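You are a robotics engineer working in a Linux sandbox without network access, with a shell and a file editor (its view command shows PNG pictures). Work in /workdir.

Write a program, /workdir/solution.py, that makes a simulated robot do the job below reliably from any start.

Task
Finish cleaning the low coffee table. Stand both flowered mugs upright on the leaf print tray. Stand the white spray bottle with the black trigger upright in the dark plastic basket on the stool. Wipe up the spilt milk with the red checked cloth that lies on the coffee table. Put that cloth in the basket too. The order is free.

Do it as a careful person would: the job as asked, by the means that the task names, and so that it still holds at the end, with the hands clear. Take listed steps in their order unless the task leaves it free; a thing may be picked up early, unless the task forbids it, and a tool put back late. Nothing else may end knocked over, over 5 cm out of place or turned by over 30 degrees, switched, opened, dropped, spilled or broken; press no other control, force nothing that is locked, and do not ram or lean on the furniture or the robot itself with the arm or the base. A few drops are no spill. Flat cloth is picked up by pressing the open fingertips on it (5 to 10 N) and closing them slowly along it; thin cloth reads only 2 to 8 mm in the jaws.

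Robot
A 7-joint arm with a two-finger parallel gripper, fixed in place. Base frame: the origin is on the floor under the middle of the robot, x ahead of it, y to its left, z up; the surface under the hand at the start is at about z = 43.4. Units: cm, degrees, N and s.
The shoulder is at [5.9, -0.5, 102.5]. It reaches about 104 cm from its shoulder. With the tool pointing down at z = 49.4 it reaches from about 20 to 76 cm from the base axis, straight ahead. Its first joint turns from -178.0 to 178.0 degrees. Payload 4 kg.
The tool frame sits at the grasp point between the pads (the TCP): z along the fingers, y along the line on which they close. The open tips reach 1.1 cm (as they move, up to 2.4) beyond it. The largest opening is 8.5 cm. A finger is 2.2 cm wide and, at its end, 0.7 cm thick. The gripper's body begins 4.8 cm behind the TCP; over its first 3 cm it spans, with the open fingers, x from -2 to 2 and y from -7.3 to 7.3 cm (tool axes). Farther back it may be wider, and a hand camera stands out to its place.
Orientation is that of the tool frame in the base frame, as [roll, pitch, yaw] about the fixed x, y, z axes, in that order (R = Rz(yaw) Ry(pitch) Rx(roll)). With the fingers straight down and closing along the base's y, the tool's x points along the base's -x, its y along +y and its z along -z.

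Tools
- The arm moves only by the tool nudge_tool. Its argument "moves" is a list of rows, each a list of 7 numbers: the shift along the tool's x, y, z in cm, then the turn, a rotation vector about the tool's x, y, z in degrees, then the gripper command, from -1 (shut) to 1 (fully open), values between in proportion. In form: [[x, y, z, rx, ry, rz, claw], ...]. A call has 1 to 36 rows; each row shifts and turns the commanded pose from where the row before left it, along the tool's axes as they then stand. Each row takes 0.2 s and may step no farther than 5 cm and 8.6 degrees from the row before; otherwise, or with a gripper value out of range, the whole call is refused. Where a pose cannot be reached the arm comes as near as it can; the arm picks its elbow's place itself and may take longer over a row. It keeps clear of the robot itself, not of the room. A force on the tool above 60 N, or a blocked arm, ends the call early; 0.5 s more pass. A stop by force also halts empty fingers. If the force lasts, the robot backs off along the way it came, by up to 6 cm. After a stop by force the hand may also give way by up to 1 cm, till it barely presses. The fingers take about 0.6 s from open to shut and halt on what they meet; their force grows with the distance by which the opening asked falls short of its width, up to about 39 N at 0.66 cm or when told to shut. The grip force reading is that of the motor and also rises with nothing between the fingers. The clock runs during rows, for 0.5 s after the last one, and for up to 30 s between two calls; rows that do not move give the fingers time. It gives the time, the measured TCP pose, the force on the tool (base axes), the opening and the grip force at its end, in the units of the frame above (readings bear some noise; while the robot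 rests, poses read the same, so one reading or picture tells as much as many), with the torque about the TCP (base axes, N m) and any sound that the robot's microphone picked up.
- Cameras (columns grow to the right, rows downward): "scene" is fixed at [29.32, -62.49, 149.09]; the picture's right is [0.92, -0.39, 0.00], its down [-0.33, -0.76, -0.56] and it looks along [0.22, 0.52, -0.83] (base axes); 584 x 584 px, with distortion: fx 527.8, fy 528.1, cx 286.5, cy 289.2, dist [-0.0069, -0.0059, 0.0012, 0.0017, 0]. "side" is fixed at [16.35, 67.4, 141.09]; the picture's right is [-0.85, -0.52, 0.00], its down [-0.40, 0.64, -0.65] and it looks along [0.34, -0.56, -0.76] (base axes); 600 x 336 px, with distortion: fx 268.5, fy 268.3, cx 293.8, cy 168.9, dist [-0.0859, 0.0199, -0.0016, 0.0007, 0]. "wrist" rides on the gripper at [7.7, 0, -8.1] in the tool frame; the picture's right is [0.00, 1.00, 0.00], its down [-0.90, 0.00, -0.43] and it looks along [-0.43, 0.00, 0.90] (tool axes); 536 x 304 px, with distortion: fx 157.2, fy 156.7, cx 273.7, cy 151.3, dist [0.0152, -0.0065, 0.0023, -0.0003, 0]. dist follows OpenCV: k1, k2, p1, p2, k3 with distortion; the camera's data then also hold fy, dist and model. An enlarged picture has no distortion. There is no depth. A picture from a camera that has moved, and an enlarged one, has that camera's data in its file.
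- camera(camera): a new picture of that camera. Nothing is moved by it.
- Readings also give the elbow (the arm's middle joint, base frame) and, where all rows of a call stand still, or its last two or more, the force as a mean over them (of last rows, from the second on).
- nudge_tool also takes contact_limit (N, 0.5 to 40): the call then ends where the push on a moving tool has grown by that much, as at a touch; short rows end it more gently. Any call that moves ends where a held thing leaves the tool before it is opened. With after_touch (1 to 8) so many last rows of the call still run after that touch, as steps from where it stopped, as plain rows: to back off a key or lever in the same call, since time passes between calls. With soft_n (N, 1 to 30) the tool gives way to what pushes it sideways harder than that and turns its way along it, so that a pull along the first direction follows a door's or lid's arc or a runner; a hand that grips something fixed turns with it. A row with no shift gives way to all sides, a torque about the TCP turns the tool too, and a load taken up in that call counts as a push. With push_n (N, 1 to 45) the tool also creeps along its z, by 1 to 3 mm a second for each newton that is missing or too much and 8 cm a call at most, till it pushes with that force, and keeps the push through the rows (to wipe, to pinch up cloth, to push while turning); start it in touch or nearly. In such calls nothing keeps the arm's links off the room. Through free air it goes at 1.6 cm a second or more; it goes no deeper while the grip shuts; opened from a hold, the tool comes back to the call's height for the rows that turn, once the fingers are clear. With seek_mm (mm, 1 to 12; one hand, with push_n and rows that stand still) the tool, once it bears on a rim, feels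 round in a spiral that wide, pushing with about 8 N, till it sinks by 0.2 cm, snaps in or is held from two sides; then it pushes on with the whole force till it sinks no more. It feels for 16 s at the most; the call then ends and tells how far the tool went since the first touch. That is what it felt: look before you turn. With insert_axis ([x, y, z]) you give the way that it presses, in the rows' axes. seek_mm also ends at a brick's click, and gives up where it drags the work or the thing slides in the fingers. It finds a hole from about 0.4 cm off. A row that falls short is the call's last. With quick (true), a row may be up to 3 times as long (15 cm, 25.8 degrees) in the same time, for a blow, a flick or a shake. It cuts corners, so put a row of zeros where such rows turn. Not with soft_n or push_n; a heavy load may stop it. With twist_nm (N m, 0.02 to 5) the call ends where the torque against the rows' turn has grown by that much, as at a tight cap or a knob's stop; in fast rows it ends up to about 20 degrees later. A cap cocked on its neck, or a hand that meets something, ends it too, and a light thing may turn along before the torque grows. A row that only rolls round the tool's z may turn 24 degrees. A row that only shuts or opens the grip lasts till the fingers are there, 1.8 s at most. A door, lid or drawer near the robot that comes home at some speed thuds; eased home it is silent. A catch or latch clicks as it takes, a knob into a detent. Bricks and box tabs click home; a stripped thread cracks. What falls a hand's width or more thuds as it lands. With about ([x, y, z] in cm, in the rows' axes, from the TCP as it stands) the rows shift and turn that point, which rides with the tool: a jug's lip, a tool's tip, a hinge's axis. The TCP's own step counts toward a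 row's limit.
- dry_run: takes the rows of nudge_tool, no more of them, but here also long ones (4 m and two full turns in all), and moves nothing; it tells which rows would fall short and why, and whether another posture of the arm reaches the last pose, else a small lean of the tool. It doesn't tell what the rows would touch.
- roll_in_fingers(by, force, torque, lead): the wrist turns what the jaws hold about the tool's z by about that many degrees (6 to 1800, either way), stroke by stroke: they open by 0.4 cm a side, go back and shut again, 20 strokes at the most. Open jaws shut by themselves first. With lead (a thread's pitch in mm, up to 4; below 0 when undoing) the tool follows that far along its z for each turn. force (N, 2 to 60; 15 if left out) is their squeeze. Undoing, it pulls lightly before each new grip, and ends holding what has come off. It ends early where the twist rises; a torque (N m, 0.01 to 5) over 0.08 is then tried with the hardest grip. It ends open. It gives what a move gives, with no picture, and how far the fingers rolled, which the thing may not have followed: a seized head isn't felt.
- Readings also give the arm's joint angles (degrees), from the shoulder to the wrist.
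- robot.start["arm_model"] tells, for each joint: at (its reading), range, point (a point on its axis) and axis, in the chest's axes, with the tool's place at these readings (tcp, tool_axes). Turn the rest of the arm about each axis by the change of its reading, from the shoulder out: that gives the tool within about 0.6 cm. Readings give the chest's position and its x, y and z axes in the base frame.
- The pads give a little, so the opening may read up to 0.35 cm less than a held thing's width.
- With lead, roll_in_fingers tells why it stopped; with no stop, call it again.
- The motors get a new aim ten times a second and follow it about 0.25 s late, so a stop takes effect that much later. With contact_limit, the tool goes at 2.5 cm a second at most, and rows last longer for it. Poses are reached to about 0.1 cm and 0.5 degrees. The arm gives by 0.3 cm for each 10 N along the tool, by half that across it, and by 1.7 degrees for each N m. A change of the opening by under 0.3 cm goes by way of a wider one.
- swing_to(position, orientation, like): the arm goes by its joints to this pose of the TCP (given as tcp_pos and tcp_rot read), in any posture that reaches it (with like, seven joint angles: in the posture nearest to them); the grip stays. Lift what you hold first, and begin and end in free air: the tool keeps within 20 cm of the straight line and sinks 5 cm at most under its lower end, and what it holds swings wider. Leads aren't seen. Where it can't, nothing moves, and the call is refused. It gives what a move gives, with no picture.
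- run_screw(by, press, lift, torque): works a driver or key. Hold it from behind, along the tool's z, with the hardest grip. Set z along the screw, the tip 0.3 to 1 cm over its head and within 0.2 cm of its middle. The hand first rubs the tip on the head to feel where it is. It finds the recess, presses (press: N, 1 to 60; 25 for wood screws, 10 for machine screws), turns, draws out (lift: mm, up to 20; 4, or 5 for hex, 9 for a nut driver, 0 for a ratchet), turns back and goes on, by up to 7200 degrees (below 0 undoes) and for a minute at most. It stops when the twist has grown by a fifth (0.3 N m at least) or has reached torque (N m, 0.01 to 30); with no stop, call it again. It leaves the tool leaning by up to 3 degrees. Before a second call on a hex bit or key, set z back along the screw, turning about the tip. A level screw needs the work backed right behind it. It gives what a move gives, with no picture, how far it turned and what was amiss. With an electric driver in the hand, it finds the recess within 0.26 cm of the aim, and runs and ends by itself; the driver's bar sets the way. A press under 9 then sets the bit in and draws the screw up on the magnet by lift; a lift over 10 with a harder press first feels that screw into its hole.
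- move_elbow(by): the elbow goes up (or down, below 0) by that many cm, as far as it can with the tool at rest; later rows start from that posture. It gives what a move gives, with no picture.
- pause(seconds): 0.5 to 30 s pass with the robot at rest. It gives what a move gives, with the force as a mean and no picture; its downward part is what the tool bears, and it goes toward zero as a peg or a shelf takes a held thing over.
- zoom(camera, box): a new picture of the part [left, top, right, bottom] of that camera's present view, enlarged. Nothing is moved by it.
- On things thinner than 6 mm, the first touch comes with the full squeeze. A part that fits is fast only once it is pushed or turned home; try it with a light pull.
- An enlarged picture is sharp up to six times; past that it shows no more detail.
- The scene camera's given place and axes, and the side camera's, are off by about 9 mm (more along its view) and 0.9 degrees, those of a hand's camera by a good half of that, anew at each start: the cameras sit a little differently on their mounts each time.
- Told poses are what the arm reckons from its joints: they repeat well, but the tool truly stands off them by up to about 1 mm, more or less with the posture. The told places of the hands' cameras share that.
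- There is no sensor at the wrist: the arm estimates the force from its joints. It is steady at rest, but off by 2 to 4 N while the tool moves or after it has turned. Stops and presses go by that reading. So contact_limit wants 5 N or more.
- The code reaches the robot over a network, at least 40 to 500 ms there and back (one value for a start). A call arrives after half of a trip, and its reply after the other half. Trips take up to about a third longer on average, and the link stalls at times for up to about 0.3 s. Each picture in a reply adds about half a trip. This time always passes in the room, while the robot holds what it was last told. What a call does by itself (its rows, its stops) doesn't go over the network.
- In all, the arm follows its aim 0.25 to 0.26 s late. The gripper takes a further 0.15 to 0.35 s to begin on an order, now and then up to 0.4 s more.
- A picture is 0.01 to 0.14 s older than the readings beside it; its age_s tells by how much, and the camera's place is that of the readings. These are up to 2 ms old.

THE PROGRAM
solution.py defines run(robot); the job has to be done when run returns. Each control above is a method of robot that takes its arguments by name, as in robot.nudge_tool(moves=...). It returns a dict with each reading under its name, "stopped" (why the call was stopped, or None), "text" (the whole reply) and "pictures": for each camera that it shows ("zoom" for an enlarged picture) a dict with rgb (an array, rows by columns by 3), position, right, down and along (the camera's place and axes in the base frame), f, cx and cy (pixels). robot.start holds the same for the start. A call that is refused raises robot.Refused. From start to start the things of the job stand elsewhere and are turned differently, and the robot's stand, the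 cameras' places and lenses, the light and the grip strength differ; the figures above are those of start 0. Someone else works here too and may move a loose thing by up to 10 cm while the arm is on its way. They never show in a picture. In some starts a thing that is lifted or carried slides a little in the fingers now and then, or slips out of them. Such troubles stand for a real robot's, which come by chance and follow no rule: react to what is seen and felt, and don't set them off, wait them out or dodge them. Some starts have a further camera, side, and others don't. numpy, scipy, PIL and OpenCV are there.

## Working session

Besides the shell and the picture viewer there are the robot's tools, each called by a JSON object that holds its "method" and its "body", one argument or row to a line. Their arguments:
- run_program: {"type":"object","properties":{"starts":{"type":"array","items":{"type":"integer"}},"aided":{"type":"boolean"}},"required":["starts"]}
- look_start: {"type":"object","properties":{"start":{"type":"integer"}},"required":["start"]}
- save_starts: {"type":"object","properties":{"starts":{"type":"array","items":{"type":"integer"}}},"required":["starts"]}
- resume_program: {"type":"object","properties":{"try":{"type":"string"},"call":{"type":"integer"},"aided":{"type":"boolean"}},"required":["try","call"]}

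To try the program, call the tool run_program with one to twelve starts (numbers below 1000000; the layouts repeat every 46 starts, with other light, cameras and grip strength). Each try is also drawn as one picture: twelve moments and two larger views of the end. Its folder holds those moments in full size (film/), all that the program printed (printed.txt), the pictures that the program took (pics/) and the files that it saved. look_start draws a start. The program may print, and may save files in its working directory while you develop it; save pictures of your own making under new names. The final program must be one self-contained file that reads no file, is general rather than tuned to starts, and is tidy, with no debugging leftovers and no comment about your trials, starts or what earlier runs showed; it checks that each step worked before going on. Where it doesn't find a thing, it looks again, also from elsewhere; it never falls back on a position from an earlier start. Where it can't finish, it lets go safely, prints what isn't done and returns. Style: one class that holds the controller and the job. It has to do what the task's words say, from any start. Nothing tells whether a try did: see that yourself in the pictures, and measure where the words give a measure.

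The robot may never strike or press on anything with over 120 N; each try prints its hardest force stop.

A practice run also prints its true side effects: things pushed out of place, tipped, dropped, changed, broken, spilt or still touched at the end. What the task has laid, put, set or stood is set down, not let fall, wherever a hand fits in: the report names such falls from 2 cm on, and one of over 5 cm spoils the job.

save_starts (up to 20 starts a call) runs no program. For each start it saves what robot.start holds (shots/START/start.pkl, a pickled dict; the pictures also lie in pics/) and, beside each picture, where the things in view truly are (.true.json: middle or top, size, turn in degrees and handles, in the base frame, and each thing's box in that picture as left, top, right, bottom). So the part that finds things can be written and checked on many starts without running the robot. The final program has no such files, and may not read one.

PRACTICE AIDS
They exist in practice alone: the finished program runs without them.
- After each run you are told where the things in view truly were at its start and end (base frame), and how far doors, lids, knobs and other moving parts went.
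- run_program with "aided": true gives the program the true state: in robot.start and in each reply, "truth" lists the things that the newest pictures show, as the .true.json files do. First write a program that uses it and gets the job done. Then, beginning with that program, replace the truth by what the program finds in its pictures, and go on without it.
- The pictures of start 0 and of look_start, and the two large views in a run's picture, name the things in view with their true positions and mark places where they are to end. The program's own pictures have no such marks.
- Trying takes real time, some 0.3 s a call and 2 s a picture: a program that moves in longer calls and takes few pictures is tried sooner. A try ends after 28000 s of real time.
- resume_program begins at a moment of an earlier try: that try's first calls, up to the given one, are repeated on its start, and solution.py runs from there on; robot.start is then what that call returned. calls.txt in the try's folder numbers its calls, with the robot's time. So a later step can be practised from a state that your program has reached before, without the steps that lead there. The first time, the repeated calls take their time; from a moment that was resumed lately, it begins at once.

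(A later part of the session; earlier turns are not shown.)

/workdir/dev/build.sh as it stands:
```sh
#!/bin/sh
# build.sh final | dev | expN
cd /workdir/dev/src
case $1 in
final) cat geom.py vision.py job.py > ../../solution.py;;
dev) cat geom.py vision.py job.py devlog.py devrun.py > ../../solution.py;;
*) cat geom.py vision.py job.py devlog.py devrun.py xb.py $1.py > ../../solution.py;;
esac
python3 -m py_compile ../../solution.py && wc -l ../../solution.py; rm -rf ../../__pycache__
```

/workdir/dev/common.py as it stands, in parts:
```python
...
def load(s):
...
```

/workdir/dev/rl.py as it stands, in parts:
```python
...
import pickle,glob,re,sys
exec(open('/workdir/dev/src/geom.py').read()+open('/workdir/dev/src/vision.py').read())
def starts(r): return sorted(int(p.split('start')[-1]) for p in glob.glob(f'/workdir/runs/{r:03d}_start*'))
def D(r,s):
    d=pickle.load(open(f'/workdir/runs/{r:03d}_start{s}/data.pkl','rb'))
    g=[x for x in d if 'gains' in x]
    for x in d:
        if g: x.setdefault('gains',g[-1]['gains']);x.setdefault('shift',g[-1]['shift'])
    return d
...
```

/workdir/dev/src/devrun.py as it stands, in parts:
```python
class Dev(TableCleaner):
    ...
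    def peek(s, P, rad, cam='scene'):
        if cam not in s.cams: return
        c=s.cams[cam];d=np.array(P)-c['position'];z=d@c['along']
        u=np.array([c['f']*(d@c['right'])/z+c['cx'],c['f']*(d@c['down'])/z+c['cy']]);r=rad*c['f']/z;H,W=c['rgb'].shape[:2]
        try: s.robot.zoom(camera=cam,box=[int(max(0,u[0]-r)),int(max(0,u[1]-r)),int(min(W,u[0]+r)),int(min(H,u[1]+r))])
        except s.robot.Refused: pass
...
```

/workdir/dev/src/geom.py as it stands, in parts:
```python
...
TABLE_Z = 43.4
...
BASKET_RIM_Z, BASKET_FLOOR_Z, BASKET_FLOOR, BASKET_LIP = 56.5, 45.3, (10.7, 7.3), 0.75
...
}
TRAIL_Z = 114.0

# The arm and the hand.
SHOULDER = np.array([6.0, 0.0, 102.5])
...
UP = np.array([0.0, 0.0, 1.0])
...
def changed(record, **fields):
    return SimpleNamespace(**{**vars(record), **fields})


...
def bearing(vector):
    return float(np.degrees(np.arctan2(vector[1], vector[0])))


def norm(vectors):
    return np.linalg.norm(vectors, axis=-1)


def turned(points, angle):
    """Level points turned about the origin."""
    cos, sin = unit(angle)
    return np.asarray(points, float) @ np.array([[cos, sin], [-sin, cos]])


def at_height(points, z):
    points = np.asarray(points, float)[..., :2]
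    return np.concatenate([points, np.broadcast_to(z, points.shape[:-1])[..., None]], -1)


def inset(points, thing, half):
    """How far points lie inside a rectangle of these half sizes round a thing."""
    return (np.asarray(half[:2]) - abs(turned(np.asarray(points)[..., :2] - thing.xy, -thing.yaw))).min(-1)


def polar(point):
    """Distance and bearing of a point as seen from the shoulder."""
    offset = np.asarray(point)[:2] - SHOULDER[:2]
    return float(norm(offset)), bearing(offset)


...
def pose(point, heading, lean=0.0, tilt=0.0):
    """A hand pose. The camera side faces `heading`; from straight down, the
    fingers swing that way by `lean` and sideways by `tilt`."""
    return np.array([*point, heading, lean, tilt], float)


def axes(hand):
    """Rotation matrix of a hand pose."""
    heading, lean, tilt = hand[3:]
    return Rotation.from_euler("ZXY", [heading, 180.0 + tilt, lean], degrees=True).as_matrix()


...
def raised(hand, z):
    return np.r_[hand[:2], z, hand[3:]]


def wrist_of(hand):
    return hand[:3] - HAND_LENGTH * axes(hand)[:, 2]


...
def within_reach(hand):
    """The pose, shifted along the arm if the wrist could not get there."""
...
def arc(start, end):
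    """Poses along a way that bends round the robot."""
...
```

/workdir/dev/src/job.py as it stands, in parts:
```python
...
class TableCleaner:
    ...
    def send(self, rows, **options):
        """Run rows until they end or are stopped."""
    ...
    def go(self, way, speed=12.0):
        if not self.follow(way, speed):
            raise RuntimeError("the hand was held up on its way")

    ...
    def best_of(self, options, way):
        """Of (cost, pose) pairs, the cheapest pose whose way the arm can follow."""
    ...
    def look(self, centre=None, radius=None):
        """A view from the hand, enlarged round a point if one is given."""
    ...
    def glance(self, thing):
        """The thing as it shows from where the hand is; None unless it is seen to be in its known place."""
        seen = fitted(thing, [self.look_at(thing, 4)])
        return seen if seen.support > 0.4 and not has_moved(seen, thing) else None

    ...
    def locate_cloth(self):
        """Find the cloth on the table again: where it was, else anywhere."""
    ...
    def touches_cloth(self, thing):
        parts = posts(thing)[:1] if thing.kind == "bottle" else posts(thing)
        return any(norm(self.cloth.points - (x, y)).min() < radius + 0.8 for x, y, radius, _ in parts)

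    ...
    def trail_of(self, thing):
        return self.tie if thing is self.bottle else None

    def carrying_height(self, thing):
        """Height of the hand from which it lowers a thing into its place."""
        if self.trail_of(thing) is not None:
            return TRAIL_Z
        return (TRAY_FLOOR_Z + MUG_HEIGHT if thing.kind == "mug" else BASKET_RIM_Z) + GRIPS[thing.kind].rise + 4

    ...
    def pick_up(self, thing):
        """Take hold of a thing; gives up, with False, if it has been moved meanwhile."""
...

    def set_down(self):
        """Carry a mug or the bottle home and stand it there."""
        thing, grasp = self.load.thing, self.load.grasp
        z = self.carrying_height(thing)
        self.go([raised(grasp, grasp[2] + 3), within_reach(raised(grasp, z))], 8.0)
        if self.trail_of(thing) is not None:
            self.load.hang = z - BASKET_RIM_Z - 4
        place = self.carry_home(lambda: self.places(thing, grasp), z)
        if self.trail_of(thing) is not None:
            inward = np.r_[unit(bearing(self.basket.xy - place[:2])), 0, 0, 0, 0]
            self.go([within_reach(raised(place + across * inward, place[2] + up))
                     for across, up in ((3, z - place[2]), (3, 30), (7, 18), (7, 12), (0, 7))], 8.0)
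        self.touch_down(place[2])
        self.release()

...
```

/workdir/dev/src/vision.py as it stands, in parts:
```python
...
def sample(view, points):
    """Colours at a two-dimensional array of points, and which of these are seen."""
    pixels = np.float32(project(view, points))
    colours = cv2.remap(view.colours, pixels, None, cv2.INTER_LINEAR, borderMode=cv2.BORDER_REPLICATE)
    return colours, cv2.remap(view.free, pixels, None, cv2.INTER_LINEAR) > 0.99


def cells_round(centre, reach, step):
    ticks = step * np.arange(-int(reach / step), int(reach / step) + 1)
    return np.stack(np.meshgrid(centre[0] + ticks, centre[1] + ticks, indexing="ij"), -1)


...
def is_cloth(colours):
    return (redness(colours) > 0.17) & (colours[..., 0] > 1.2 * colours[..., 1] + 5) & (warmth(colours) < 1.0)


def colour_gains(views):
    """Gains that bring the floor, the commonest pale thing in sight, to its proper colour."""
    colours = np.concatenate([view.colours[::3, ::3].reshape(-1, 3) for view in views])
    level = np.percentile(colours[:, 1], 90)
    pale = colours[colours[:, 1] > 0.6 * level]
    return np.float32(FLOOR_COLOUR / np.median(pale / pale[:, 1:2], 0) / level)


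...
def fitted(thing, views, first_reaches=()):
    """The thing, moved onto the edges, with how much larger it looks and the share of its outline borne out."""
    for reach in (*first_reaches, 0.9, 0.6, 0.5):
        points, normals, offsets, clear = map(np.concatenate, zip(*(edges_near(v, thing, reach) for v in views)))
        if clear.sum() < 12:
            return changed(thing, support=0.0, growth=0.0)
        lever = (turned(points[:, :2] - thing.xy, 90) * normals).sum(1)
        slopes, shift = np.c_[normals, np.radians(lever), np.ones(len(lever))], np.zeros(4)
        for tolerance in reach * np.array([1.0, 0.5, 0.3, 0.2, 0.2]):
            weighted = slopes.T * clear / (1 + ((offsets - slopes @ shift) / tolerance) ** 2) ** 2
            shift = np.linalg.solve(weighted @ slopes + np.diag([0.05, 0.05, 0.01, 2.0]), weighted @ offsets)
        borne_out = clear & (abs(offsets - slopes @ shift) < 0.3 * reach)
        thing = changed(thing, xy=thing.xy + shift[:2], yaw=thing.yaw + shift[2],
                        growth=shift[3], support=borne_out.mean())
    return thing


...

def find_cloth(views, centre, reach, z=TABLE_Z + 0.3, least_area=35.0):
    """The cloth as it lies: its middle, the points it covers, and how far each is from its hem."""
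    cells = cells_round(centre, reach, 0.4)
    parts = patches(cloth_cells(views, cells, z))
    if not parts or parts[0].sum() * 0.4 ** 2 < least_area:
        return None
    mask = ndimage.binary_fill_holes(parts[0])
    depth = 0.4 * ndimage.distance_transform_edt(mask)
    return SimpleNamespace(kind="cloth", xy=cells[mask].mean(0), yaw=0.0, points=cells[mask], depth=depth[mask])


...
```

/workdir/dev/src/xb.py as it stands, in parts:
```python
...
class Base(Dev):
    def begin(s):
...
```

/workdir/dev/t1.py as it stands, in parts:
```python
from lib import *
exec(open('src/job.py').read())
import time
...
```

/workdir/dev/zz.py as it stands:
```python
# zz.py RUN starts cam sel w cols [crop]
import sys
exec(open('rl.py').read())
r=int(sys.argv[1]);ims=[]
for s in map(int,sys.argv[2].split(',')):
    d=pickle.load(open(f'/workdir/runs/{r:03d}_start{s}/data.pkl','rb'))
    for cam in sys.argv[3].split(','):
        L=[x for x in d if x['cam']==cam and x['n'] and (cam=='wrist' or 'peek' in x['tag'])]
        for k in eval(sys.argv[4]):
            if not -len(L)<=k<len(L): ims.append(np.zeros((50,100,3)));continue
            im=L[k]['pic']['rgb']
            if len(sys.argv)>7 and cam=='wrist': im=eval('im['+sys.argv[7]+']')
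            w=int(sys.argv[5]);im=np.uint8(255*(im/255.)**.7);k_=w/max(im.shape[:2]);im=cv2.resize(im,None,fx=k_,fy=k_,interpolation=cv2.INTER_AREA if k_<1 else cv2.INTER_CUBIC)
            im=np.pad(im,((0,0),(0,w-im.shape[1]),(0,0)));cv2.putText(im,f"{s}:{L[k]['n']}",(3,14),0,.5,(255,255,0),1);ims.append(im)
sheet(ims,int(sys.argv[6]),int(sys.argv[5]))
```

View /workdir/dev/a.png

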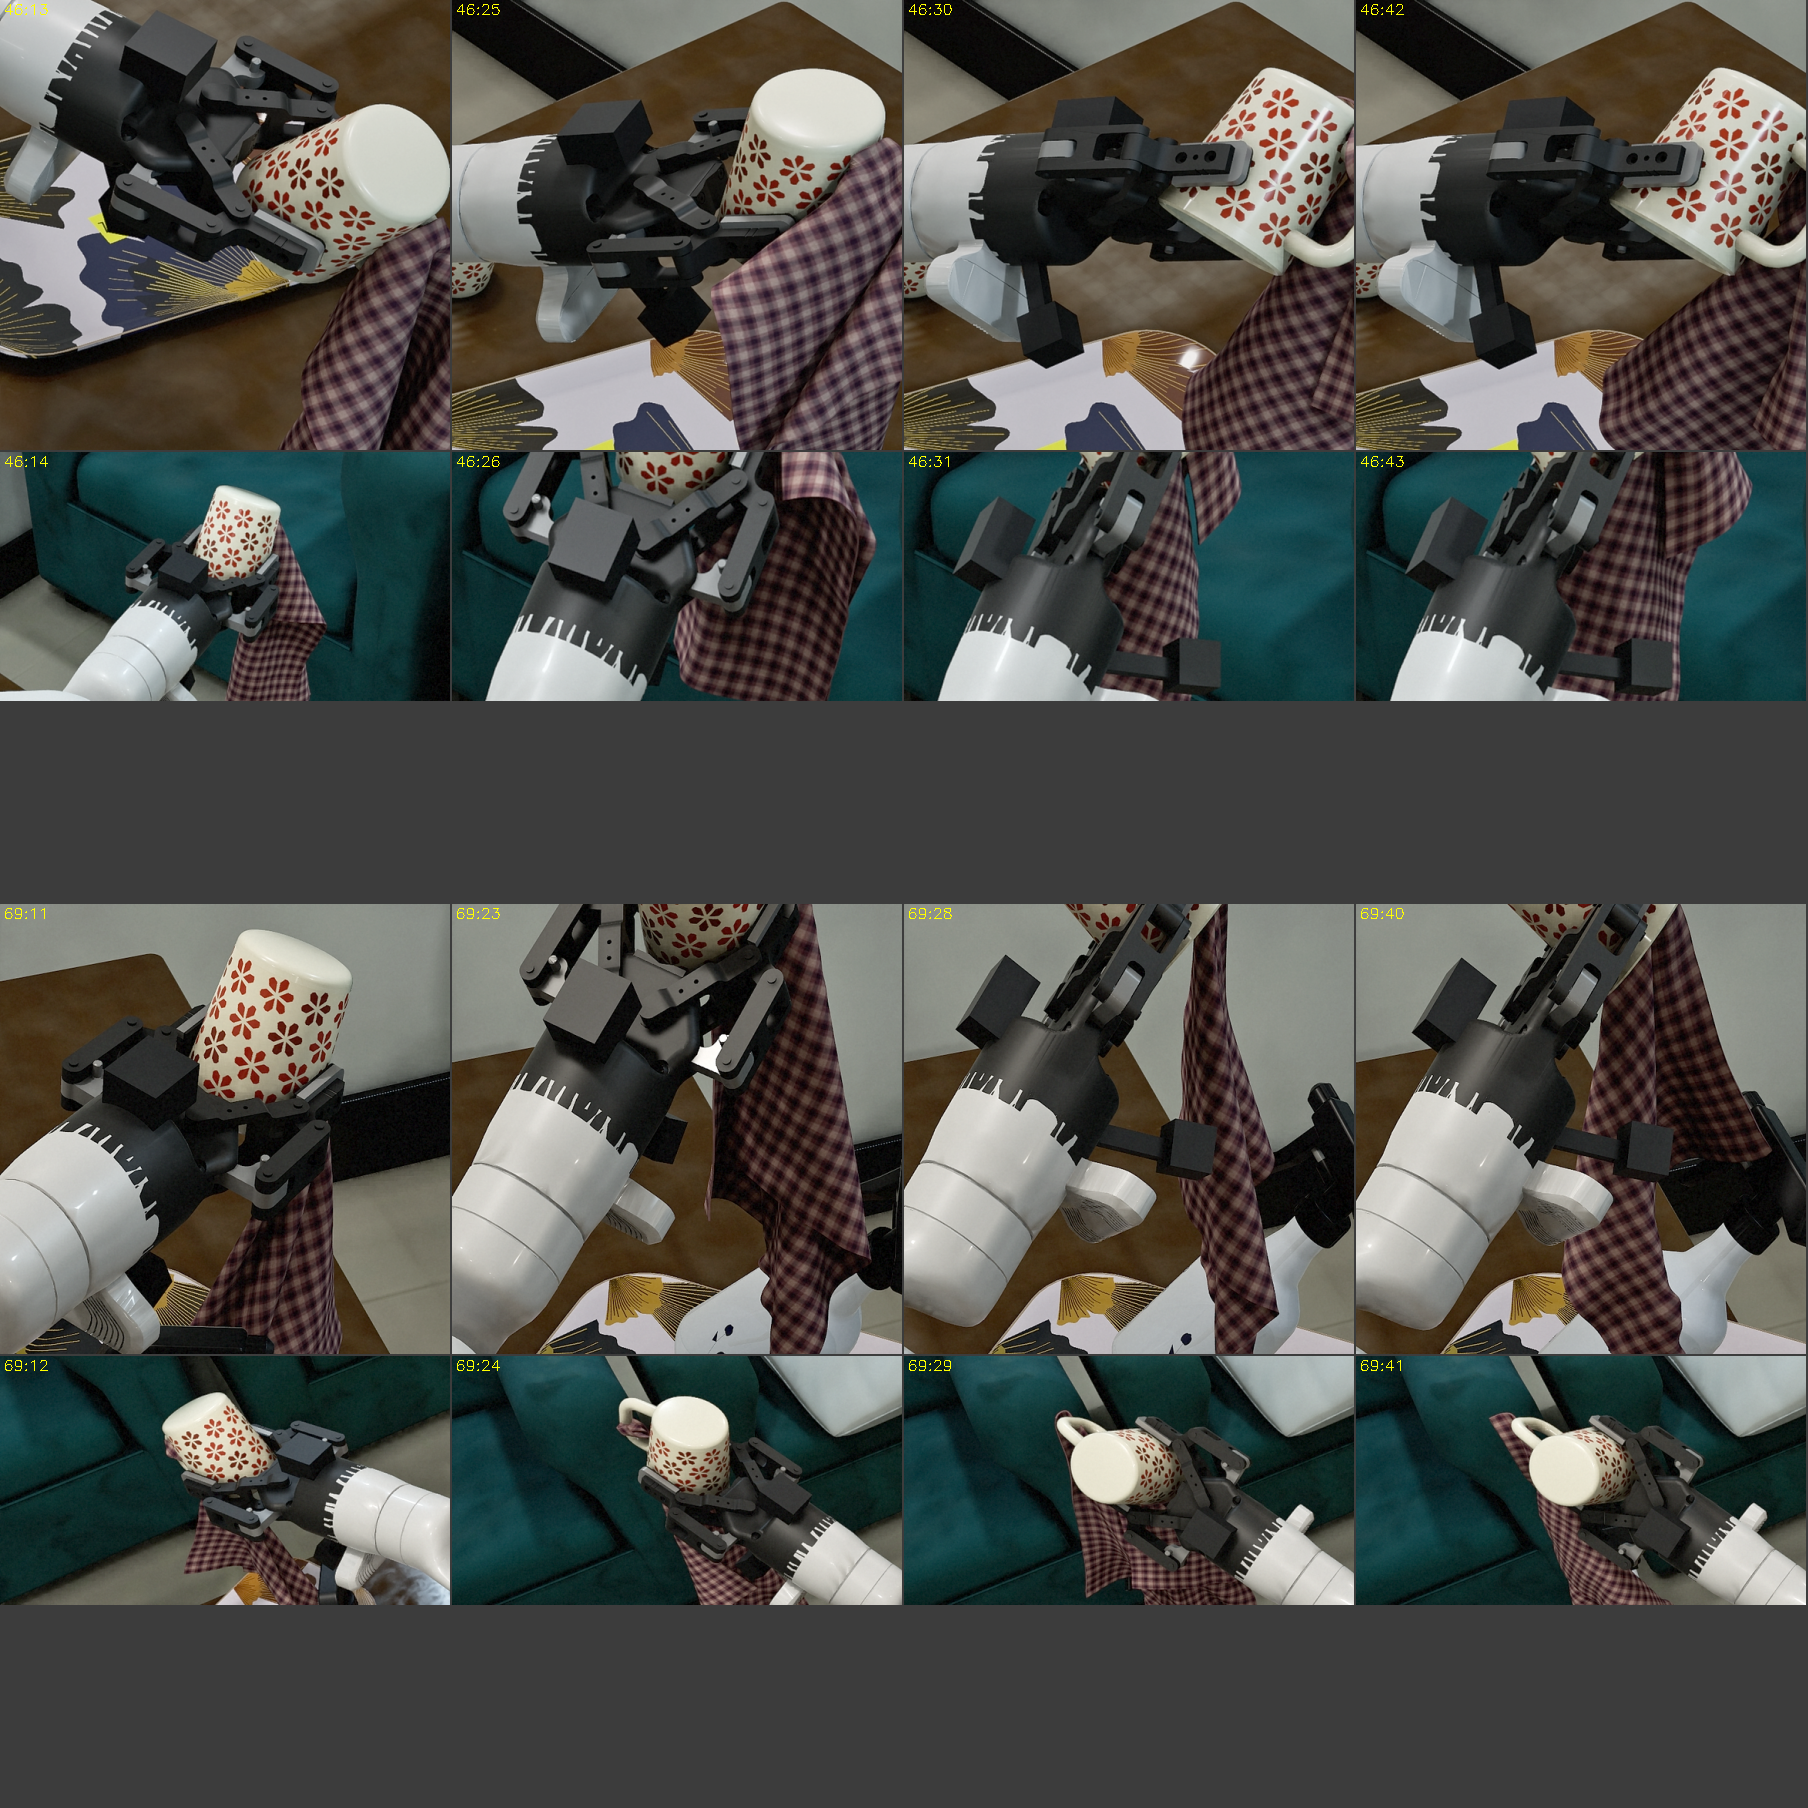

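```bash
cd /workdir/dev && python3 - <<'E'
p='src/vision.py';s=open(p).read()
s=s.replace('''def find_cloth(views''','''def cloth_share(view, points):
    """The share of these points, as far as they are seen, at which a view shows the cloth."""
    colours, seen = sample(changed(view, colours=cv2.GaussianBlur(view.colours, (0, 0), 3.0)), points[None])
    return is_cloth(colours)[seen].sum() / max(seen.sum(), 1)


def find_cloth(views''')
s=s.replace('''        thing = changed(thing, xy=thing.xy + shift[:2], yaw=thing.yaw + shift[2],
                        growth=shift[3], support=borne_out.mean())
''','''        facing = turned(normals, -thing.yaw) ** 2
        thing = changed(thing, xy=thing.xy + shift[:2], yaw=thing.yaw + shift[2], growth=shift[3],
                        support=borne_out.mean(), weaker_support=(borne_out @ facing / (facing.sum(0) + 2)).min())
''')
s=s.replace("return changed(thing, support=0.0, growth=0.0)","return changed(thing, support=0.0, weaker_support=0.0, growth=0.0)")
s=s.replace('''with how much larger it looks and the share of its outline borne out."""''','''with how much larger it looks and the share of its
    outline that is borne out: in all, and along the weaker of its two axes."""''')
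open(p,'w').write(s)
p='src/job.py';s=open(p).read()
s=s.replace("seen.support > 0.4 and not","seen.weaker_support > 0.4 and not")
s=s.replace('''    def set_down(self):
''','''    def cloth_comes_along(self):
        """Move the lifted mug over the middle of the cloth, and tell whether that has drawn the cloth up."""
        self.go([within_reach(np.r_[self.cloth.xy, self.aim[2:]])], 8.0)
        return cloth_share(self.look(), at_height(self.cloth.points[self.cloth.depth > 1], TABLE_Z)) < 0.9

    def pouring_hands(self):
        """(cost, pose) pairs for holding a mug mouth downward over a free part of the table."""
        obstacles, options = self.obstacles(), []
        for point in cells_round(self.cloth.xy, 20, 4).reshape(-1, 2):
            room = min(inset(point, self.table, self.table.half), norm(point - self.spill.xy) - 4,
                       norm(obstacles[:, :2] - point).min() - 2)
            for turn in (-145, -130, -115, -100, 100, 115, 130, 145):
                hand = pose([*point, POUR_Z], polar(point)[1] + turn, -self.POUR)
                wrist = wrist_of(hand)
                tall = obstacles[obstacles[:, 3] > wrist[2] - 8, :2]
                if norm(np.linspace(point, wrist[:2], 8)[:, None] - tall).min() > 14 and norm(wrist - SHOULDER) < 71:
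                    options.append((max(0.0, 16 - room) + 0.3 * abs(polar(wrist)[0] - 54)
                                    + 0.05 * (norm(point - self.cloth.xy) - abs(turn)), hand))
        return options

    def roll_wrist(self, *stops):
        """Turn the last joint to these angles, one after the other."""
        angles, rows = [self.reading["joint angles"][6], *stops], []
        for turn in -np.diff(angles):
            steps = int(abs(turn) / 20) + 1
            rows += steps * [[0, 0, 0, 0, 0, turn / steps, -1]]
        self.send(rows)

    def shed_cloth(self):
        """Tip the held mug and roll it to and fro, so that the cloth caught on it works off over the rim."""
        lean = self.aim[4]

        def way(hand):
            return [*arc(raised(self.aim, POUR_Z), pose(hand[:3], hand[3])), hand]

        self.go(way(self.best_of(self.pouring_hands(), way)), 12.0)
        rest = self.reading["joint angles"][6]
        under = np.array([self.aim[:3] + along * axes(self.aim)[:, 2] - down * UP
                          for along in range(-3, 8) for down in range(7, 15)])
        for _ in range(10):
            self.roll_wrist(*np.copysign(170, rest) * np.array([1, -1]), rest - np.copysign(80, rest))
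            free = cloth_share(self.look(), under) < 0.05
            if free:
                break
        self.roll_wrist(rest)
        self.go([within_reach(pose(self.aim[:3], self.aim[3], lean))], 12.0)
        return free

    def set_down(self):
''')
s=s.replace('''        if self.trail_of(thing) is not None:
            self.load.hang = z - BASKET_RIM_Z - 4
''','''        if thing.kind == "mug" and self.touches_cloth(thing) and self.cloth_comes_along():
            self.shed_cloth()
        if self.trail_of(thing) is not None:
            self.load.hang = z - BASKET_RIM_Z - 4
''')
open(p,'w').write(s)
p='src/geom.py';s=open(p).read()
s=s.replace("TRAIL_Z = 114.0","TRAIL_Z = 114.0\nPOUR_Z = 78.0")
open(p,'w').write(s)
E
cat >> src/xb.py <<'E'
def tableof(s):
    s.table=SimpleNamespace(xy=s.c0-3*s.u-35*s.v,yaw=bearing(s.v),half=np.array([60.,30.]))
    s.spill=SimpleNamespace(xy=s.c0-40*s.v)
    s.cloth=SimpleNamespace(kind='cloth',xy=s.c0)
    s.gains=colour_gains([s.look()])
E
cat > src/exp12.py <<'E'
_cs=cloth_share;O=[]
def cloth_share(v,p):
    r=_cs(v,p);O.append(round(float(r),2));return r
class Exp(Base):
    def roll_wrist(s,*a):
        super().roll_wrist(*a);s.peek(s.aim[:3]-[0,0,3],13)
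        if len(O)==1: O.append(str(s.reading['elbow'][2]))
    def work(s):
        s.begin();tableof(s);m=s.m;s.POUR=[113,120,127][s.var]
        s.gains=np.ones(3,np.float32);s.locate_cloth()
        s.tray=SimpleNamespace(kind='tray',xy=s.c0-15*s.u-42*s.v,yaw=bearing(s.v),z=TABLE_Z)
        s.glance=lambda t:t
        s.pick_up(m);g=s.load.grasp
        s.go([raised(g,62)],8.)
        s.bottle=None if s.no%46==99 else s.bottle
        r=s.cloth_comes_along();f=s.shed_cloth()
        print(s.no,r,f,O)
E
sh build.sh exp12; python3 - <<'E'
exec(open('/workdir/dev/rl.py').read())
for s in (2,6,7,8,11):
    d=[x for x in D(20,s) if 'table' in x][0];print(s,d['table'],d['spill'].xy)
E
```

```text
1389 ../../solution.py
2 namespace(xy=array([60.88769913, 44.73183823]), yaw=87.7352523803711, half=array([55.58507919, 30.77255249])) [38.48769913  4.33183823]
6 namespace(xy=array([55.41370392, 42.22467804]), yaw=87.21697998046875, half=array([58.41539764, 30.06518936])) [33.81370392 -0.57532196]
7 namespace(xy=array([ 64.99222565, -13.5732193 ]), yaw=42.7542610168457, half=array([61.40177155, 30.32682037])) [ 16.59222565 -31.1732193 ]
8 namespace(xy=array([64.56915283, 45.25896454]), yaw=87.69403076171875, half=array([54.97558212, 30.16850281])) [42.56915283  5.25896454]
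11 namespace(xy=array([70.8899231 ,  7.45957947]), yaw=42.059898376464844, half=array([30.14368629, 61.33810425])) [54.0899231  54.65957947]
```

```bash
cd /workdir/dev && sed -i 's/xy=s.c0-3\*s.u-35\*s.v/xy=s.c0-1*s.u-44*s.v/; s/xy=s.c0-40\*s.v)/xy=s.c0+22*s.u-4*s.v)/' src/xb.py && sh build.sh exp12
```

```text
1389 ../../solution.py
```

{"method": "run_program", "body": {
  "starts": [3,20,24,49,66,70,95,112,116],
  "aided": true
}}

```text
start 3: the program crashed; ended at 163 s after 51 calls; force stops 0; side effects: mug is still touched; cloth was laid on the spill, not wiped over it; picture: runs/023_start3/film.png
truly, at the start (base frame, cm): flowered mug middle [55.1, 11.0, 47.7], turned 150.0 degrees; leaf print tray top [81.2, -18.0, 43.7], turned 128.0 degrees; flowered mug middle [40.5, -31.9, 47.7], turned -42.0 degrees; spray bottle middle [50.4, -51.4, 52.0], turned -135.0 degrees; plastic basket top [7.0, -70.1, 45.3], turned 42.0 degrees; checked cloth middle [30.1, -43.5, 43.6], its own corners [[30.9, -24.7, 43.5], [11.7, -42.3, 43.5], [29.7, -61.5, 43.5], [48.1, -43.3, 43.5]], 100% lying open; plastic basket middle [7.0, -70.1, 50.7], turned 42.0 degrees; black spray nozzle middle [54.6, -47.2, 64.0], turned to 90.0 degrees (shut 0.0, open 90.0); black spray trigger middle [53.8, -48.0, 60.6], turned to -0.0 degrees (shut 0.0, open 22.0)
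truly, at the end (base frame, cm): flowered mug middle [55.1, 11.0, 47.7], turned 150.0 degrees; leaf print tray top [81.2, -18.0, 43.7], turned 128.0 degrees; flowered mug middle [32.0, -41.1, 76.7], turned -157.0 degrees; spray bottle middle [50.4, -51.4, 52.0], turned -135.0 degrees; plastic basket top [7.0, -70.1, 45.3], turned 42.0 degrees; checked cloth middle [30.9, -37.8, 59.4], its own corners [[38.3, -40.6, 69.7], [28.8, -35.8, 47.7], [34.8, -35.7, 44.3], [33.8, -43.7, 60.5]], 11% lying open; plastic basket middle [7.0, -70.1, 50.7], turned 42.0 degrees; spray head middle [51.0, -50.9, 54.6], turned -135.0 degrees; black spray nozzle middle [54.6, -47.2, 64.0], turned to 90.0 degrees (shut 0.0, open 90.0); black spray trigger middle [53.8, -48.0, 60.6], turned to -0.0 degrees (shut 0.0, open 22.0)
truly, parts that move: black spray nozzle turns from 0 (shut) to 90 (open) degrees: 90 at the start, 90 to 90 on the way, 90 at the end; black spray trigger turns from 0 (shut) to 22 (open) degrees: -0 at the start, -0 to -0 on the way, -0 at the end
Traceback (most recent call last):
  File "solution.py", line 1366, in run
    try: Exp(spy).work()
         ~~~~~~~~~~~~~^^
  File "solution.py", line 1388, in work
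    r=s.cloth_comes_along();f=s.shed_cloth()
                              ~~~~~~~~~~~~^^
  File "solution.py", line 1055, in shed_cloth
    self.go([within_reach(pose(self.aim[:3], self.aim[3], lean))], 12.0)
    ~~~~~~~^^^^^^^^^^^^^^^^^^^^^^^^^^^^^^^^^^^^^^^^^^^^^^^^^^^^^^^^^^^^^
  File "solution.py", line 643, in go
    raise RuntimeError("the hand was held up on its way")
RuntimeError: the hand was held up on its way

start 20: the program crashed; ended at 171 s after 52 calls; force stops 0; side effects: mug is still touched; cloth was laid on the spill, not wiped over it; picture: runs/023_start20/film.png
truly, at the start (base frame, cm): flowered mug middle [56.2, 55.4, 47.7], turned -133.0 degrees; leaf print tray top [74.0, 31.5, 43.7], turned -90.0 degrees; flowered mug middle [49.9, 10.9, 47.7], turned 31.0 degrees; spray bottle middle [77.0, 1.5, 52.0], turned -90.0 degrees; plastic basket top [57.8, -41.6, 45.3], turned -178.0 degrees; checked cloth middle [57.0, -4.9, 43.5], its own corners [[43.9, 8.7, 43.8], [43.3, -17.3, 43.5], [69.5, -18.1, 43.5], [69.9, 8.0, 43.5]], 100% lying open; plastic basket middle [57.8, -41.6, 50.7], turned -178.0 degrees
truly, at the end (base frame, cm): flowered mug middle [56.2, 55.4, 47.7], turned -133.0 degrees; leaf print tray top [74.0, 31.5, 43.7], turned -90.0 degrees; flowered mug middle [56.3, -2.9, 76.7], turned -129.0 degrees; spray bottle middle [77.0, 1.5, 52.0], turned -90.0 degrees; plastic basket top [57.8, -41.6, 45.3], turned -178.0 degrees; checked cloth middle [55.0, -0.5, 57.5], its own corners [[61.0, 0.7, 74.6], [60.6, -1.6, 49.3], [52.2, -1.7, 43.6], [50.0, -0.3, 54.9]], 12% lying open; plastic basket middle [57.8, -41.6, 50.7], turned -178.0 degrees; spray head middle [77.0, 2.3, 54.6], turned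 -90.0 degrees; black spray nozzle middle [77.0, 7.4, 64.0], turned to 90.0 degrees (shut 0.0, open 90.0); black spray trigger middle [77.0, 6.3, 60.6], turned to -0.0 degrees (shut 0.0, open 22.0)
truly, parts that move: black spray nozzle turns from 0 (shut) to 90 (open) degrees: 90 at the start, 90 to 90 on the way, 90 at the end; black spray trigger turns from 0 (shut) to 22 (open) degrees: -0 at the start, -0 to -0 on the way, -0 at the end
Traceback (most recent call last):
  File "solution.py", line 1366, in run
    try: Exp(spy).work()
         ~~~~~~~~~~~~~^^
  File "solution.py", line 1388, in work
    r=s.cloth_comes_along();f=s.shed_cloth()
                              ~~~~~~~~~~~~^^
  File "solution.py", line 1055, in shed_cloth
    self.go([within_reach(pose(self.aim[:3], self.aim[3], lean))], 12.0)
    ~~~~~~~^^^^^^^^^^^^^^^^^^^^^^^^^^^^^^^^^^^^^^^^^^^^^^^^^^^^^^^^^^^^^
  File "solution.py", line 643, in go
    raise RuntimeError("the hand was held up on its way")
RuntimeError: the hand was held up on its way

start 24: the program ran to its end; ended at 169 s after 51 calls; force stops 0; side effects: mug is still touched; picture: runs/023_start24/film.png
truly, at the start (base frame, cm): flowered mug middle [58.1, 41.7, 47.7], turned 123.0 degrees; leaf print tray top [78.4, 37.4, 43.7], turned -83.0 degrees; flowered mug middle [49.9, 25.4, 47.7], turned -160.0 degrees; spray bottle middle [84.9, 5.0, 52.0], turned -90.0 degrees; plastic basket top [70.0, -22.7, 45.3], turned 3.0 degrees; checked cloth middle [62.0, 10.1, 43.6], its own corners [[48.8, 23.5, 44.9], [48.2, -2.1, 43.5], [74.4, -2.8, 43.5], [74.4, 22.5, 45.8]], 100% lying open; plastic basket middle [70.0, -22.7, 50.7], turned 3.0 degrees; black spray nozzle middle [84.9, 10.9,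 64.0], turned to 90.0 degrees (shut 0.0, open 90.0); spray head middle [84.9, 5.8, 54.6], turned -90.0 degrees; black spray trigger middle [84.9, 9.8, 60.6], turned to -0.0 degrees (shut 0.0, open 22.0)
truly, at the end (base frame, cm): flowered mug middle [58.1, 41.7, 47.7], turned 123.0 degrees; leaf print tray top [78.4, 37.4, 43.7], turned -83.0 degrees; flowered mug middle [63.8, 16.9, 76.6], turned -46.0 degrees; spray bottle middle [84.9, 5.0, 52.0], turned -90.0 degrees; plastic basket top [70.0, -22.7, 45.3], turned 3.0 degrees; checked cloth middle [66.6, 20.2, 55.9], its own corners [[66.4, 17.5, 73.6], [70.2, 21.9, 49.9], [68.4, 17.8, 43.6], [62.1, 28.5, 52.3]], 11% lying open; plastic basket middle [70.0, -22.7, 50.7], turned 3.0 degrees; black spray nozzle middle [84.9, 10.9, 64.0], turned to 90.0 degrees (shut 0.0, open 90.0); black spray trigger middle [84.9, 9.8, 60.6], turned to -0.0 degrees (shut 0.0, open 22.0); spray head middle [84.9, 5.8, 54.6], turned -90.0 degrees; leaf print tray middle [78.4, 37.4, 44.2], turned -83.0 degrees
truly, parts that move: black spray nozzle turns from 0 (shut) to 90 (open) degrees: 90 at the start, 90 to 90 on the way, 90 at the end; black spray trigger turns from 0 (shut) to 22 (open) degrees: -0 at the start, -0 to -0 on the way, -0 at the end
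24 True False [0.0, '92.49', 0.26, 0.33, 0.31, 0.07, 0.28, 0.44, 0.12, 0.25, 0.26, 0.72]

start 49: the program ran to its end; ended at 180 s after 51 calls; force stops 0; side effects: mug is still touched; cloth was laid on the spill, not wiped over it; picture: runs/023_start49/film.png
truly, at the start (base frame, cm): flowered mug middle [55.1, 11.0, 47.7], turned 150.0 degrees; leaf print tray top [81.2, -17.9, 43.7], turned 128.0 degrees; flowered mug middle [40.5, -31.9, 47.7], turned -42.0 degrees; spray bottle middle [50.4, -51.4, 52.0], turned -135.0 degrees; plastic basket top [7.0, -70.1, 45.3], turned 42.0 degrees; checked cloth middle [30.1, -43.5, 43.6], its own corners [[30.9, -24.7, 43.5], [11.7, -42.3, 43.5], [29.7, -61.5, 43.5], [48.1, -43.3, 43.5]], 100% lying open; plastic basket middle [7.0, -70.1, 50.7], turned 42.0 degrees
truly, at the end (base frame, cm): flowered mug middle [55.1, 11.0, 47.7], turned 150.0 degrees; leaf print tray top [81.2, -17.9, 43.7], turned 128.0 degrees; flowered mug middle [35.4, -39.2, 76.6], turned 46.0 degrees; spray bottle middle [50.4, -51.4, 52.0], turned -135.0 degrees; plastic basket top [7.0, -70.1, 45.3], turned 42.0 degrees; checked cloth middle [37.7, -42.4, 59.4], its own corners [[29.7, -46.6, 68.3], [41.4, -44.5, 47.6], [34.6, -42.2, 44.7], [31.3, -39.8, 61.5]], 10% lying open; plastic basket middle [7.0, -70.1, 50.7], turned 42.0 degrees; spray head middle [51.0, -50.9, 54.6], turned -135.0 degrees; black spray nozzle middle [54.6, -47.2, 64.0], turned to 90.0 degrees (shut 0.0, open 90.0); black spray trigger middle [53.8, -48.0, 60.6], turned to -0.0 degrees (shut 0.0, open 22.0)
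truly, parts that move: black spray nozzle turns from 0 (shut) to 90 (open) degrees: 90 at the start, 90 to 90 on the way, 90 at the end; black spray trigger turns from 0 (shut) to 22 (open) degrees: -0 at the start, -0 to -0 on the way, -0 at the end
49 True False [0.22, '88.1', 0.54, 0.38, 0.31, 0.22, 0.25, 0.37, 0.5, 0.36, 0.53, 0.67]

start 66: the program crashed; ended at 65 s after 23 calls; force stops 0; side effects: mug is still touched; cloth was laid on the spill, not wiped over it; picture: runs/023_start66/film.png
truly, at the start (base frame, cm): flowered mug middle [56.2, 55.4, 47.7], turned -133.0 degrees; leaf print tray top [74.0, 31.5, 43.7], turned -90.0 degrees; flowered mug middle [49.9, 10.9, 47.7], turned 31.0 degrees; spray bottle middle [77.0, 1.5, 52.0], turned -90.0 degrees; plastic basket top [57.8, -41.6, 45.3], turned -178.0 degrees; checked cloth middle [57.0, -4.9, 43.5], its own corners [[43.9, 8.7, 43.8], [43.3, -17.3, 43.5], [69.5, -18.0, 43.5], [69.9, 8.0, 43.5]], 100% lying open; plastic basket middle [57.8, -41.6, 50.7], turned -178.0 degrees
truly, at the end (base frame, cm): flowered mug middle [56.2, 55.4, 47.7], turned -133.0 degrees; leaf print tray top [74.0, 31.5, 43.7], turned -90.0 degrees; flowered mug middle [57.5, 0.3, 76.7], turned 86.0 degrees; spray bottle middle [77.0, 1.5, 52.0], turned -90.0 degrees; plastic basket top [57.8, -41.6, 45.3], turned -178.0 degrees; checked cloth middle [61.5, -0.3, 61.4], its own corners [[56.7, -5.0, 72.8], [59.8, 2.4, 56.1], [62.2, 0.2, 45.1], [61.6, -4.3, 55.7]], 11% lying open; plastic basket middle [57.8, -41.6, 50.7], turned -178.0 degrees; spray head middle [77.0, 2.3, 54.6], turned -90.0 degrees; black spray nozzle middle [77.0, 7.4, 64.0], turned to 90.0 degrees (shut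 0.0, open 90.0); black spray trigger middle [77.0, 6.3, 60.6], turned to -0.0 degrees (shut 0.0, open 22.0)
truly, parts that move: black spray nozzle turns from 0 (shut) to 90 (open) degrees: 90 at the start, 90 to 90 on the way, 90 at the end; black spray trigger turns from 0 (shut) to 22 (open) degrees: -0 at the start, -0 to -0 on the way, -0 at the end
Traceback (most recent call last):
  File "solution.py", line 1366, in run
    try: Exp(spy).work()
         ~~~~~~~~~~~~~^^
  File "solution.py", line 1388, in work
    r=s.cloth_comes_along();f=s.shed_cloth()
                              ~~~~~~~~~~~~^^
  File "solution.py", line 1055, in shed_cloth
    self.go([within_reach(pose(self.aim[:3], self.aim[3], lean))], 12.0)
    ~~~~~~~^^^^^^^^^^^^^^^^^^^^^^^^^^^^^^^^^^^^^^^^^^^^^^^^^^^^^^^^^^^^^
  File "solution.py", line 643, in go
    raise RuntimeError("the hand was held up on its way")
RuntimeError: the hand was held up on its way

start 70: the program crashed; ended at 45 s after 18 calls; force stops 0; side effects: mug tipped; mug is still touched; cloth is still touched; cloth was laid on the spill, not wiped over it; picture: runs/023_start70/film.png
truly, at the start (base frame, cm): flowered mug middle [58.1, 41.7, 47.7], turned 123.0 degrees; leaf print tray top [78.4, 37.4, 43.7], turned -83.0 degrees; flowered mug middle [49.9, 25.4, 47.7], turned -160.0 degrees; spray bottle middle [84.9, 5.0, 52.0], turned -90.0 degrees; plastic basket top [70.0, -22.7, 45.3], turned 3.0 degrees; checked cloth middle [62.0, 10.1, 43.6], its own corners [[48.8, 23.5, 44.9], [48.2, -2.1, 43.5], [74.4, -2.8, 43.5], [74.4, 22.5, 45.8]], 100% lying open; plastic basket middle [70.0, -22.7, 50.7], turned 3.0 degrees
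truly, at the end (base frame, cm): flowered mug middle [58.1, 41.7, 47.7], turned 123.0 degrees; leaf print tray top [78.4, 37.4, 43.7], turned -83.0 degrees; flowered mug middle [61.7, 18.9, 80.2], turned 133.0 degrees; spray bottle middle [84.9, 5.0, 52.0], turned -90.0 degrees; plastic basket top [70.0, -22.7, 45.3], turned 3.0 degrees; checked cloth middle [67.2, 19.3, 65.0], its own corners [[64.6, 18.9, 84.1], [67.5, 15.2, 59.3], [67.5, 14.3, 48.4], [69.8, 17.1, 62.2]], 9% lying open; plastic basket middle [70.0, -22.7, 50.7], turned 3.0 degrees; black spray nozzle middle [84.9, 10.9, 64.0], turned to 90.0 degrees (shut 0.0, open 90.0); black spray trigger middle [84.9, 9.8, 60.6], turned to -0.0 degrees (shut 0.0, open 22.0); spray head middle [84.9, 5.8, 54.6], turned -90.0 degrees; leaf print tray middle [78.4, 37.4, 44.2], turned -83.0 degrees
truly, parts that move: black spray nozzle turns from 0 (shut) to 90 (open) degrees: 90 at the start, 90 to 90 on the way, 90 at the end; black spray trigger turns from 0 (shut) to 22 (open) degrees: -0 at the start, -0 to -0 on the way, -0 at the end
Traceback (most recent call last):
  File "solution.py", line 1366, in run
    try: Exp(spy).work()
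         ~~~~~~~~~~~~~^^
  File "solution.py", line 1388, in work
    r=s.cloth_comes_along();f=s.shed_cloth()
                              ~~~~~~~~~~~~^^
  File "solution.py", line 1045, in shed_cloth
    self.go(way(self.best_of(self.pouring_hands(), way)), 12.0)
    ~~~~~~~^^^^^^^^^^^^^^^^^^^^^^^^^^^^^^^^^^^^^^^^^^^^^^^^^^^^
  File "solution.py", line 643, in go
    raise RuntimeError("the hand was held up on its way")
RuntimeError: the hand was held up on its way

start 95: the program ran to its end; ended at 68 s after 25 calls; force stops 0; side effects: mug is still touched; cloth was laid on the spill, not wiped over it; picture: runs/023_start95/film.png
truly, at the start (base frame, cm): flowered mug middle [55.1, 11.0, 47.7], turned 150.0 degrees; leaf print tray top [81.2, -17.9, 43.7], turned 128.0 degrees; flowered mug middle [40.5, -31.9, 47.7], turned -42.0 degrees; spray bottle middle [50.4, -51.4, 52.0], turned -135.0 degrees; plastic basket top [7.0, -70.1, 45.3], turned 42.0 degrees; checked cloth middle [30.1, -43.5, 43.6], its own corners [[30.9, -24.7, 43.5], [11.7, -42.3, 43.5], [29.7, -61.5, 43.5], [48.1, -43.3, 43.5]], 100% lying open; plastic basket middle [7.0, -70.1, 50.7], turned 42.0 degrees; black spray nozzle middle [54.6, -47.2, 64.0], turned to 90.0 degrees (shut 0.0, open 90.0)
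truly, at the end (base frame, cm): flowered mug middle [55.1, 11.0, 47.7], turned 150.0 degrees; leaf print tray top [81.2, -17.9, 43.7], turned 128.0 degrees; flowered mug middle [35.2, -42.4, 76.9], turned 44.0 degrees; spray bottle middle [50.4, -51.4, 52.0], turned -135.0 degrees; plastic basket top [7.0, -70.1, 45.3], turned 42.0 degrees; checked cloth middle [37.4, -45.4, 59.6], its own corners [[32.0, -43.3, 67.1], [40.3, -48.5, 47.7], [37.0, -49.0, 44.8], [37.6, -47.5, 59.9]], 13% lying open; plastic basket middle [7.0, -70.1, 50.7], turned 42.0 degrees; spray head middle [51.0, -50.9, 54.6], turned -135.0 degrees; black spray nozzle middle [54.6, -47.2, 64.0], turned to 90.0 degrees (shut 0.0, open 90.0); black spray trigger middle [53.8, -48.0, 60.6], turned to -0.0 degrees (shut 0.0, open 22.0)
truly, parts that move: black spray nozzle turns from 0 (shut) to 90 (open) degrees: 90 at the start, 90 to 90 on the way, 90 at the end; black spray trigger turns from 0 (shut) to 22 (open) degrees: -0 at the start, -0 to -0 on the way, -0 at the end
95 True True [0.31, '83.89', 0.0]

start 112: the program ran to its end; ended at 173 s after 51 calls; force stops 0; side effects: mug is still touched; cloth was laid on the spill, not wiped over it; picture: runs/023_start112/film.png
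truly, at the start (base frame, cm): flowered mug middle [56.2, 55.4, 47.7], turned -133.0 degrees; leaf print tray top [74.0, 31.5, 43.7], turned -90.0 degrees; flowered mug middle [49.9, 10.9, 47.7], turned 31.0 degrees; spray bottle middle [77.0, 1.5, 52.0], turned -90.0 degrees; plastic basket top [57.8, -41.6, 45.3], turned -178.0 degrees; checked cloth middle [57.0, -4.9, 43.5], its own corners [[43.9, 8.7, 43.8], [43.3, -17.3, 43.5], [69.5, -18.0, 43.5], [69.9, 8.0, 43.5]], 100% lying open; plastic basket middle [57.8, -41.6, 50.7], turned -178.0 degrees; spray head middle [77.0, 2.3, 54.6], turned -90.0 degrees; black spray nozzle middle [77.0, 7.4, 64.0], turned to 90.0 degrees (shut 0.0, open 90.0); black spray trigger middle [77.0, 6.3, 60.6], turned to -0.0 degrees (shut 0.0, open 22.0)
truly, at the end (base frame, cm): flowered mug middle [56.2, 55.4, 47.7], turned -133.0 degrees; leaf print tray top [74.0, 31.5, 43.7], turned -90.0 degrees; flowered mug middle [56.7, -3.4, 76.5], turned -117.0 degrees; spray bottle middle [77.0, 1.5, 52.0], turned -90.0 degrees; plastic basket top [57.8, -41.6, 45.3], turned -178.0 degrees; checked cloth middle [54.0, -0.8, 57.4], its own corners [[60.5, 1.2, 73.2], [57.5, -0.2, 48.8], [53.2, -2.5, 43.8], [53.2, 5.2, 55.8]], 11% lying open; plastic basket middle [57.8, -41.6, 50.7], turned -178.0 degrees; spray head middle [77.0, 2.3, 54.6], turned -90.0 degrees; black spray nozzle middle [77.0, 7.4, 64.0], turned to 90.0 degrees (shut 0.0, open 90.0); black spray trigger middle [77.0, 6.3, 60.6], turned to -0.0 degrees (shut 0.0, open 22.0)
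truly, parts that move: black spray nozzle turns from 0 (shut) to 90 (open) degrees: 90 at the start, 90 to 90 on the way, 90 at the end; black spray trigger turns from 0 (shut) to 22 (open) degrees: -0 at the start, -0 to -0 on the way, -0 at the end
112 True False [0.29, '83.51', 0.37, 0.41, 0.5, 0.52, 0.66, 0.47, 0.5, 0.47, 0.62, 0.55]

start 116: the program ran to its end; ended at 86 s after 30 calls; force stops 0; side effects: mug is still touched; picture: runs/023_start116/film.png
truly, at the start (base frame, cm): flowered mug middle [58.1, 41.7, 47.7], turned 123.0 degrees; leaf print tray top [78.4, 37.4, 43.7], turned -83.0 degrees; flowered mug middle [49.9, 25.4, 47.7], turned -160.0 degrees; spray bottle middle [84.9, 5.0, 52.0], turned -90.0 degrees; plastic basket top [70.0, -22.7, 45.3], turned 3.0 degrees; checked cloth middle [62.0, 10.1, 43.6], its own corners [[48.8, 23.5, 44.9], [48.2, -2.1, 43.5], [74.4, -2.8, 43.5], [74.4, 22.5, 45.8]], 100% lying open; plastic basket middle [70.0, -22.7, 50.7], turned 3.0 degrees; black spray nozzle middle [84.9, 10.9, 64.0], turned to 90.0 degrees (shut 0.0, open 90.0); spray head middle [84.9, 5.8, 54.6], turned -90.0 degrees; black spray trigger middle [84.9, 9.8, 60.6], turned to -0.0 degrees (shut 0.0, open 22.0)
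truly, at the end (base frame, cm): flowered mug middle [58.1, 41.7, 47.7], turned 123.0 degrees; leaf print tray top [78.4, 37.4, 43.7], turned -83.0 degrees; flowered mug middle [66.2, 11.8, 76.5], turned 73.0 degrees; spray bottle middle [84.9, 5.0, 52.0], turned -90.0 degrees; plastic basket top [70.7, -23.2, 45.3], turned -4.0 degrees; checked cloth middle [62.5, 13.3, 55.7], its own corners [[64.6, 13.8, 73.9], [62.8, 17.9, 49.9], [62.4, 18.5, 43.6], [61.9, 16.1, 52.9]], 9% lying open; plastic basket middle [70.7, -23.2, 50.7], turned -4.0 degrees; black spray nozzle middle [84.9, 10.9, 64.0], turned to 90.0 degrees (shut 0.0, open 90.0); spray head middle [84.9, 5.8, 54.6], turned -90.0 degrees; black spray trigger middle [84.9, 9.8, 60.6], turned to -0.0 degrees (shut 0.0, open 22.0)
truly, parts that move: black spray nozzle turns from 0 (shut) to 90 (open) degrees: 90 at the start, 90 to 90 on the way, 90 at the end; black spray trigger turns from 0 (shut) to 22 (open) degrees: -0 at the start, -0 to -0 on the way, -0 at the end
116 True True [0.0, '82.71', 0.07, 0.07, 0.0]
```

```bash
cd /workdir/dev && python3 zz.py 23 3,49,20,112,24 scene "[0,1,3,6,9,10]" 320 6; for s in 3 20 70; do tail -n 3 ../runs/023_start$s/log.txt | cut -c1-330; done; grep shed_cloth ../runs/023_start24/log.txt | head -8 | cut -c1-250
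```

```text
49 work/shed_cloth/roll_wrist/roll_wrist/send 5  t 158.2 [33.87, -40.26, 77.95] [-11.7, 66.3, 11.9] F [6.1, -3.3, -3.0] w 7.2 35.3 j [-97, 102, -19, 60, -60, 107, -21] 
50 work/shed_cloth/roll_wrist/peek zoom {'camera': 'scene', 'box': [260, 147, 391, 278]} 
51 work/shed_cloth/go/follow/send 19  t 162.6 [33.94, -40.24, 78.01] [-175.4, -4.9, -157.5] F [1.8, -3.3, -1.1] w 7.2 35.8 j [-29, 46, 36, 102, -31, 39, -78] 
50 work/shed_cloth/roll_wrist/roll_wrist/send 5  t 166.3 [57.31, -1.45, 77.94] [-11.2, 66.6, 66.5] F [-0.1, 2.4, 2.5] w 7.22 20.7 j [-42, 103, -21, 54, -61, 108, -26] 
51 work/shed_cloth/roll_wrist/peek zoom {'camera': 'scene', 'box': [285, 101, 430, 246]} 
52 work/shed_cloth/go/follow/send 20  t 171.1 [57.35, -1.48, 77.99] [-175.5, -14.8, -104.4] F [-0.3, -0.1, 0.1] w 7.22 20.4 j [31, 52, 41, 93, -22, 45, -91] 
   # best -5.2 of -5.2 [  62.2   18.    78.   132.7 -120.     0. ]
17 work/shed_cloth/go/follow/send 36  t 43.4 [62.41, 18.02, 77.98] [-179.2, 77.6, 133.5] F [4.2, 5.5, -2.6] w 7.21 29.6 j [85, 107, 84, 81, 154, -48, -89] 
18 work/shed_cloth/go/follow/send 7  t 45.3 [62.48, 18.1, 78.03] [-0.1, 70.9, -47.5] F [2.7, 5.1, -4.4] w 7.21 29.6 j [79, 126, 91, 61, 175, -70, -116] out of reach, approached as far as the arm can: row 5 (row 5: joint 2, 5 at its end (1 is at the shoulder); short by 0.1 cm and 4.0 degrees)
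16 work/shed_cloth/best_of/best_of/can_follow dry_run {} every row is in reach
17 work/shed_cloth/go/follow/send 36  t 37.1 [62.52, 18.31, 78.02] [179.7, 77.8, 132.3] F [1.7, -1.2, -3.5] w 7.2 23.9 j [33, 80, -27, 78, 100, 102, 25] 
18 work/shed_cloth/go/follow/send 6  t 38.9 [62.37, 18.36, 78.0] [0.1, 67.1, -46.7] F [2.3, -2.2, -5.8] w 7.2 23.8 j [51, 101, 9, 56, 88, 107, 25] 
19 work/shed_cloth/roll_wrist/roll_wrist/send 32  t 49.7 [62.45, 18.26, 77.95] [66.9, 9.2, 39.1] F [-0.1, 0.3, -3.7] w 7.2 24.0 j [61, 103, 30, 57, 67, 93, -52] 
20 work/shed_cloth/roll_wrist/peek zoom {'camera': 'scene', 'box': [132, 180, 303, 351]} 
21 work/shed_cloth/look/look camera {'camera': 'wrist'} 
22 work/shed_cloth/roll_wrist/roll_wrist/send 36  t 62.0 [62.47, 18.27, 78.06] [67.1, 6.1, 40.2] F [0.3, -0.5, -3.9] w 7.2 23.4 j [60, 103, 28, 57, 68, 94, -55] 
23 work/shed_cloth/roll_wrist/peek zoom {'camera': 'scene', 'box': [132, 180, 303, 351]} 
```

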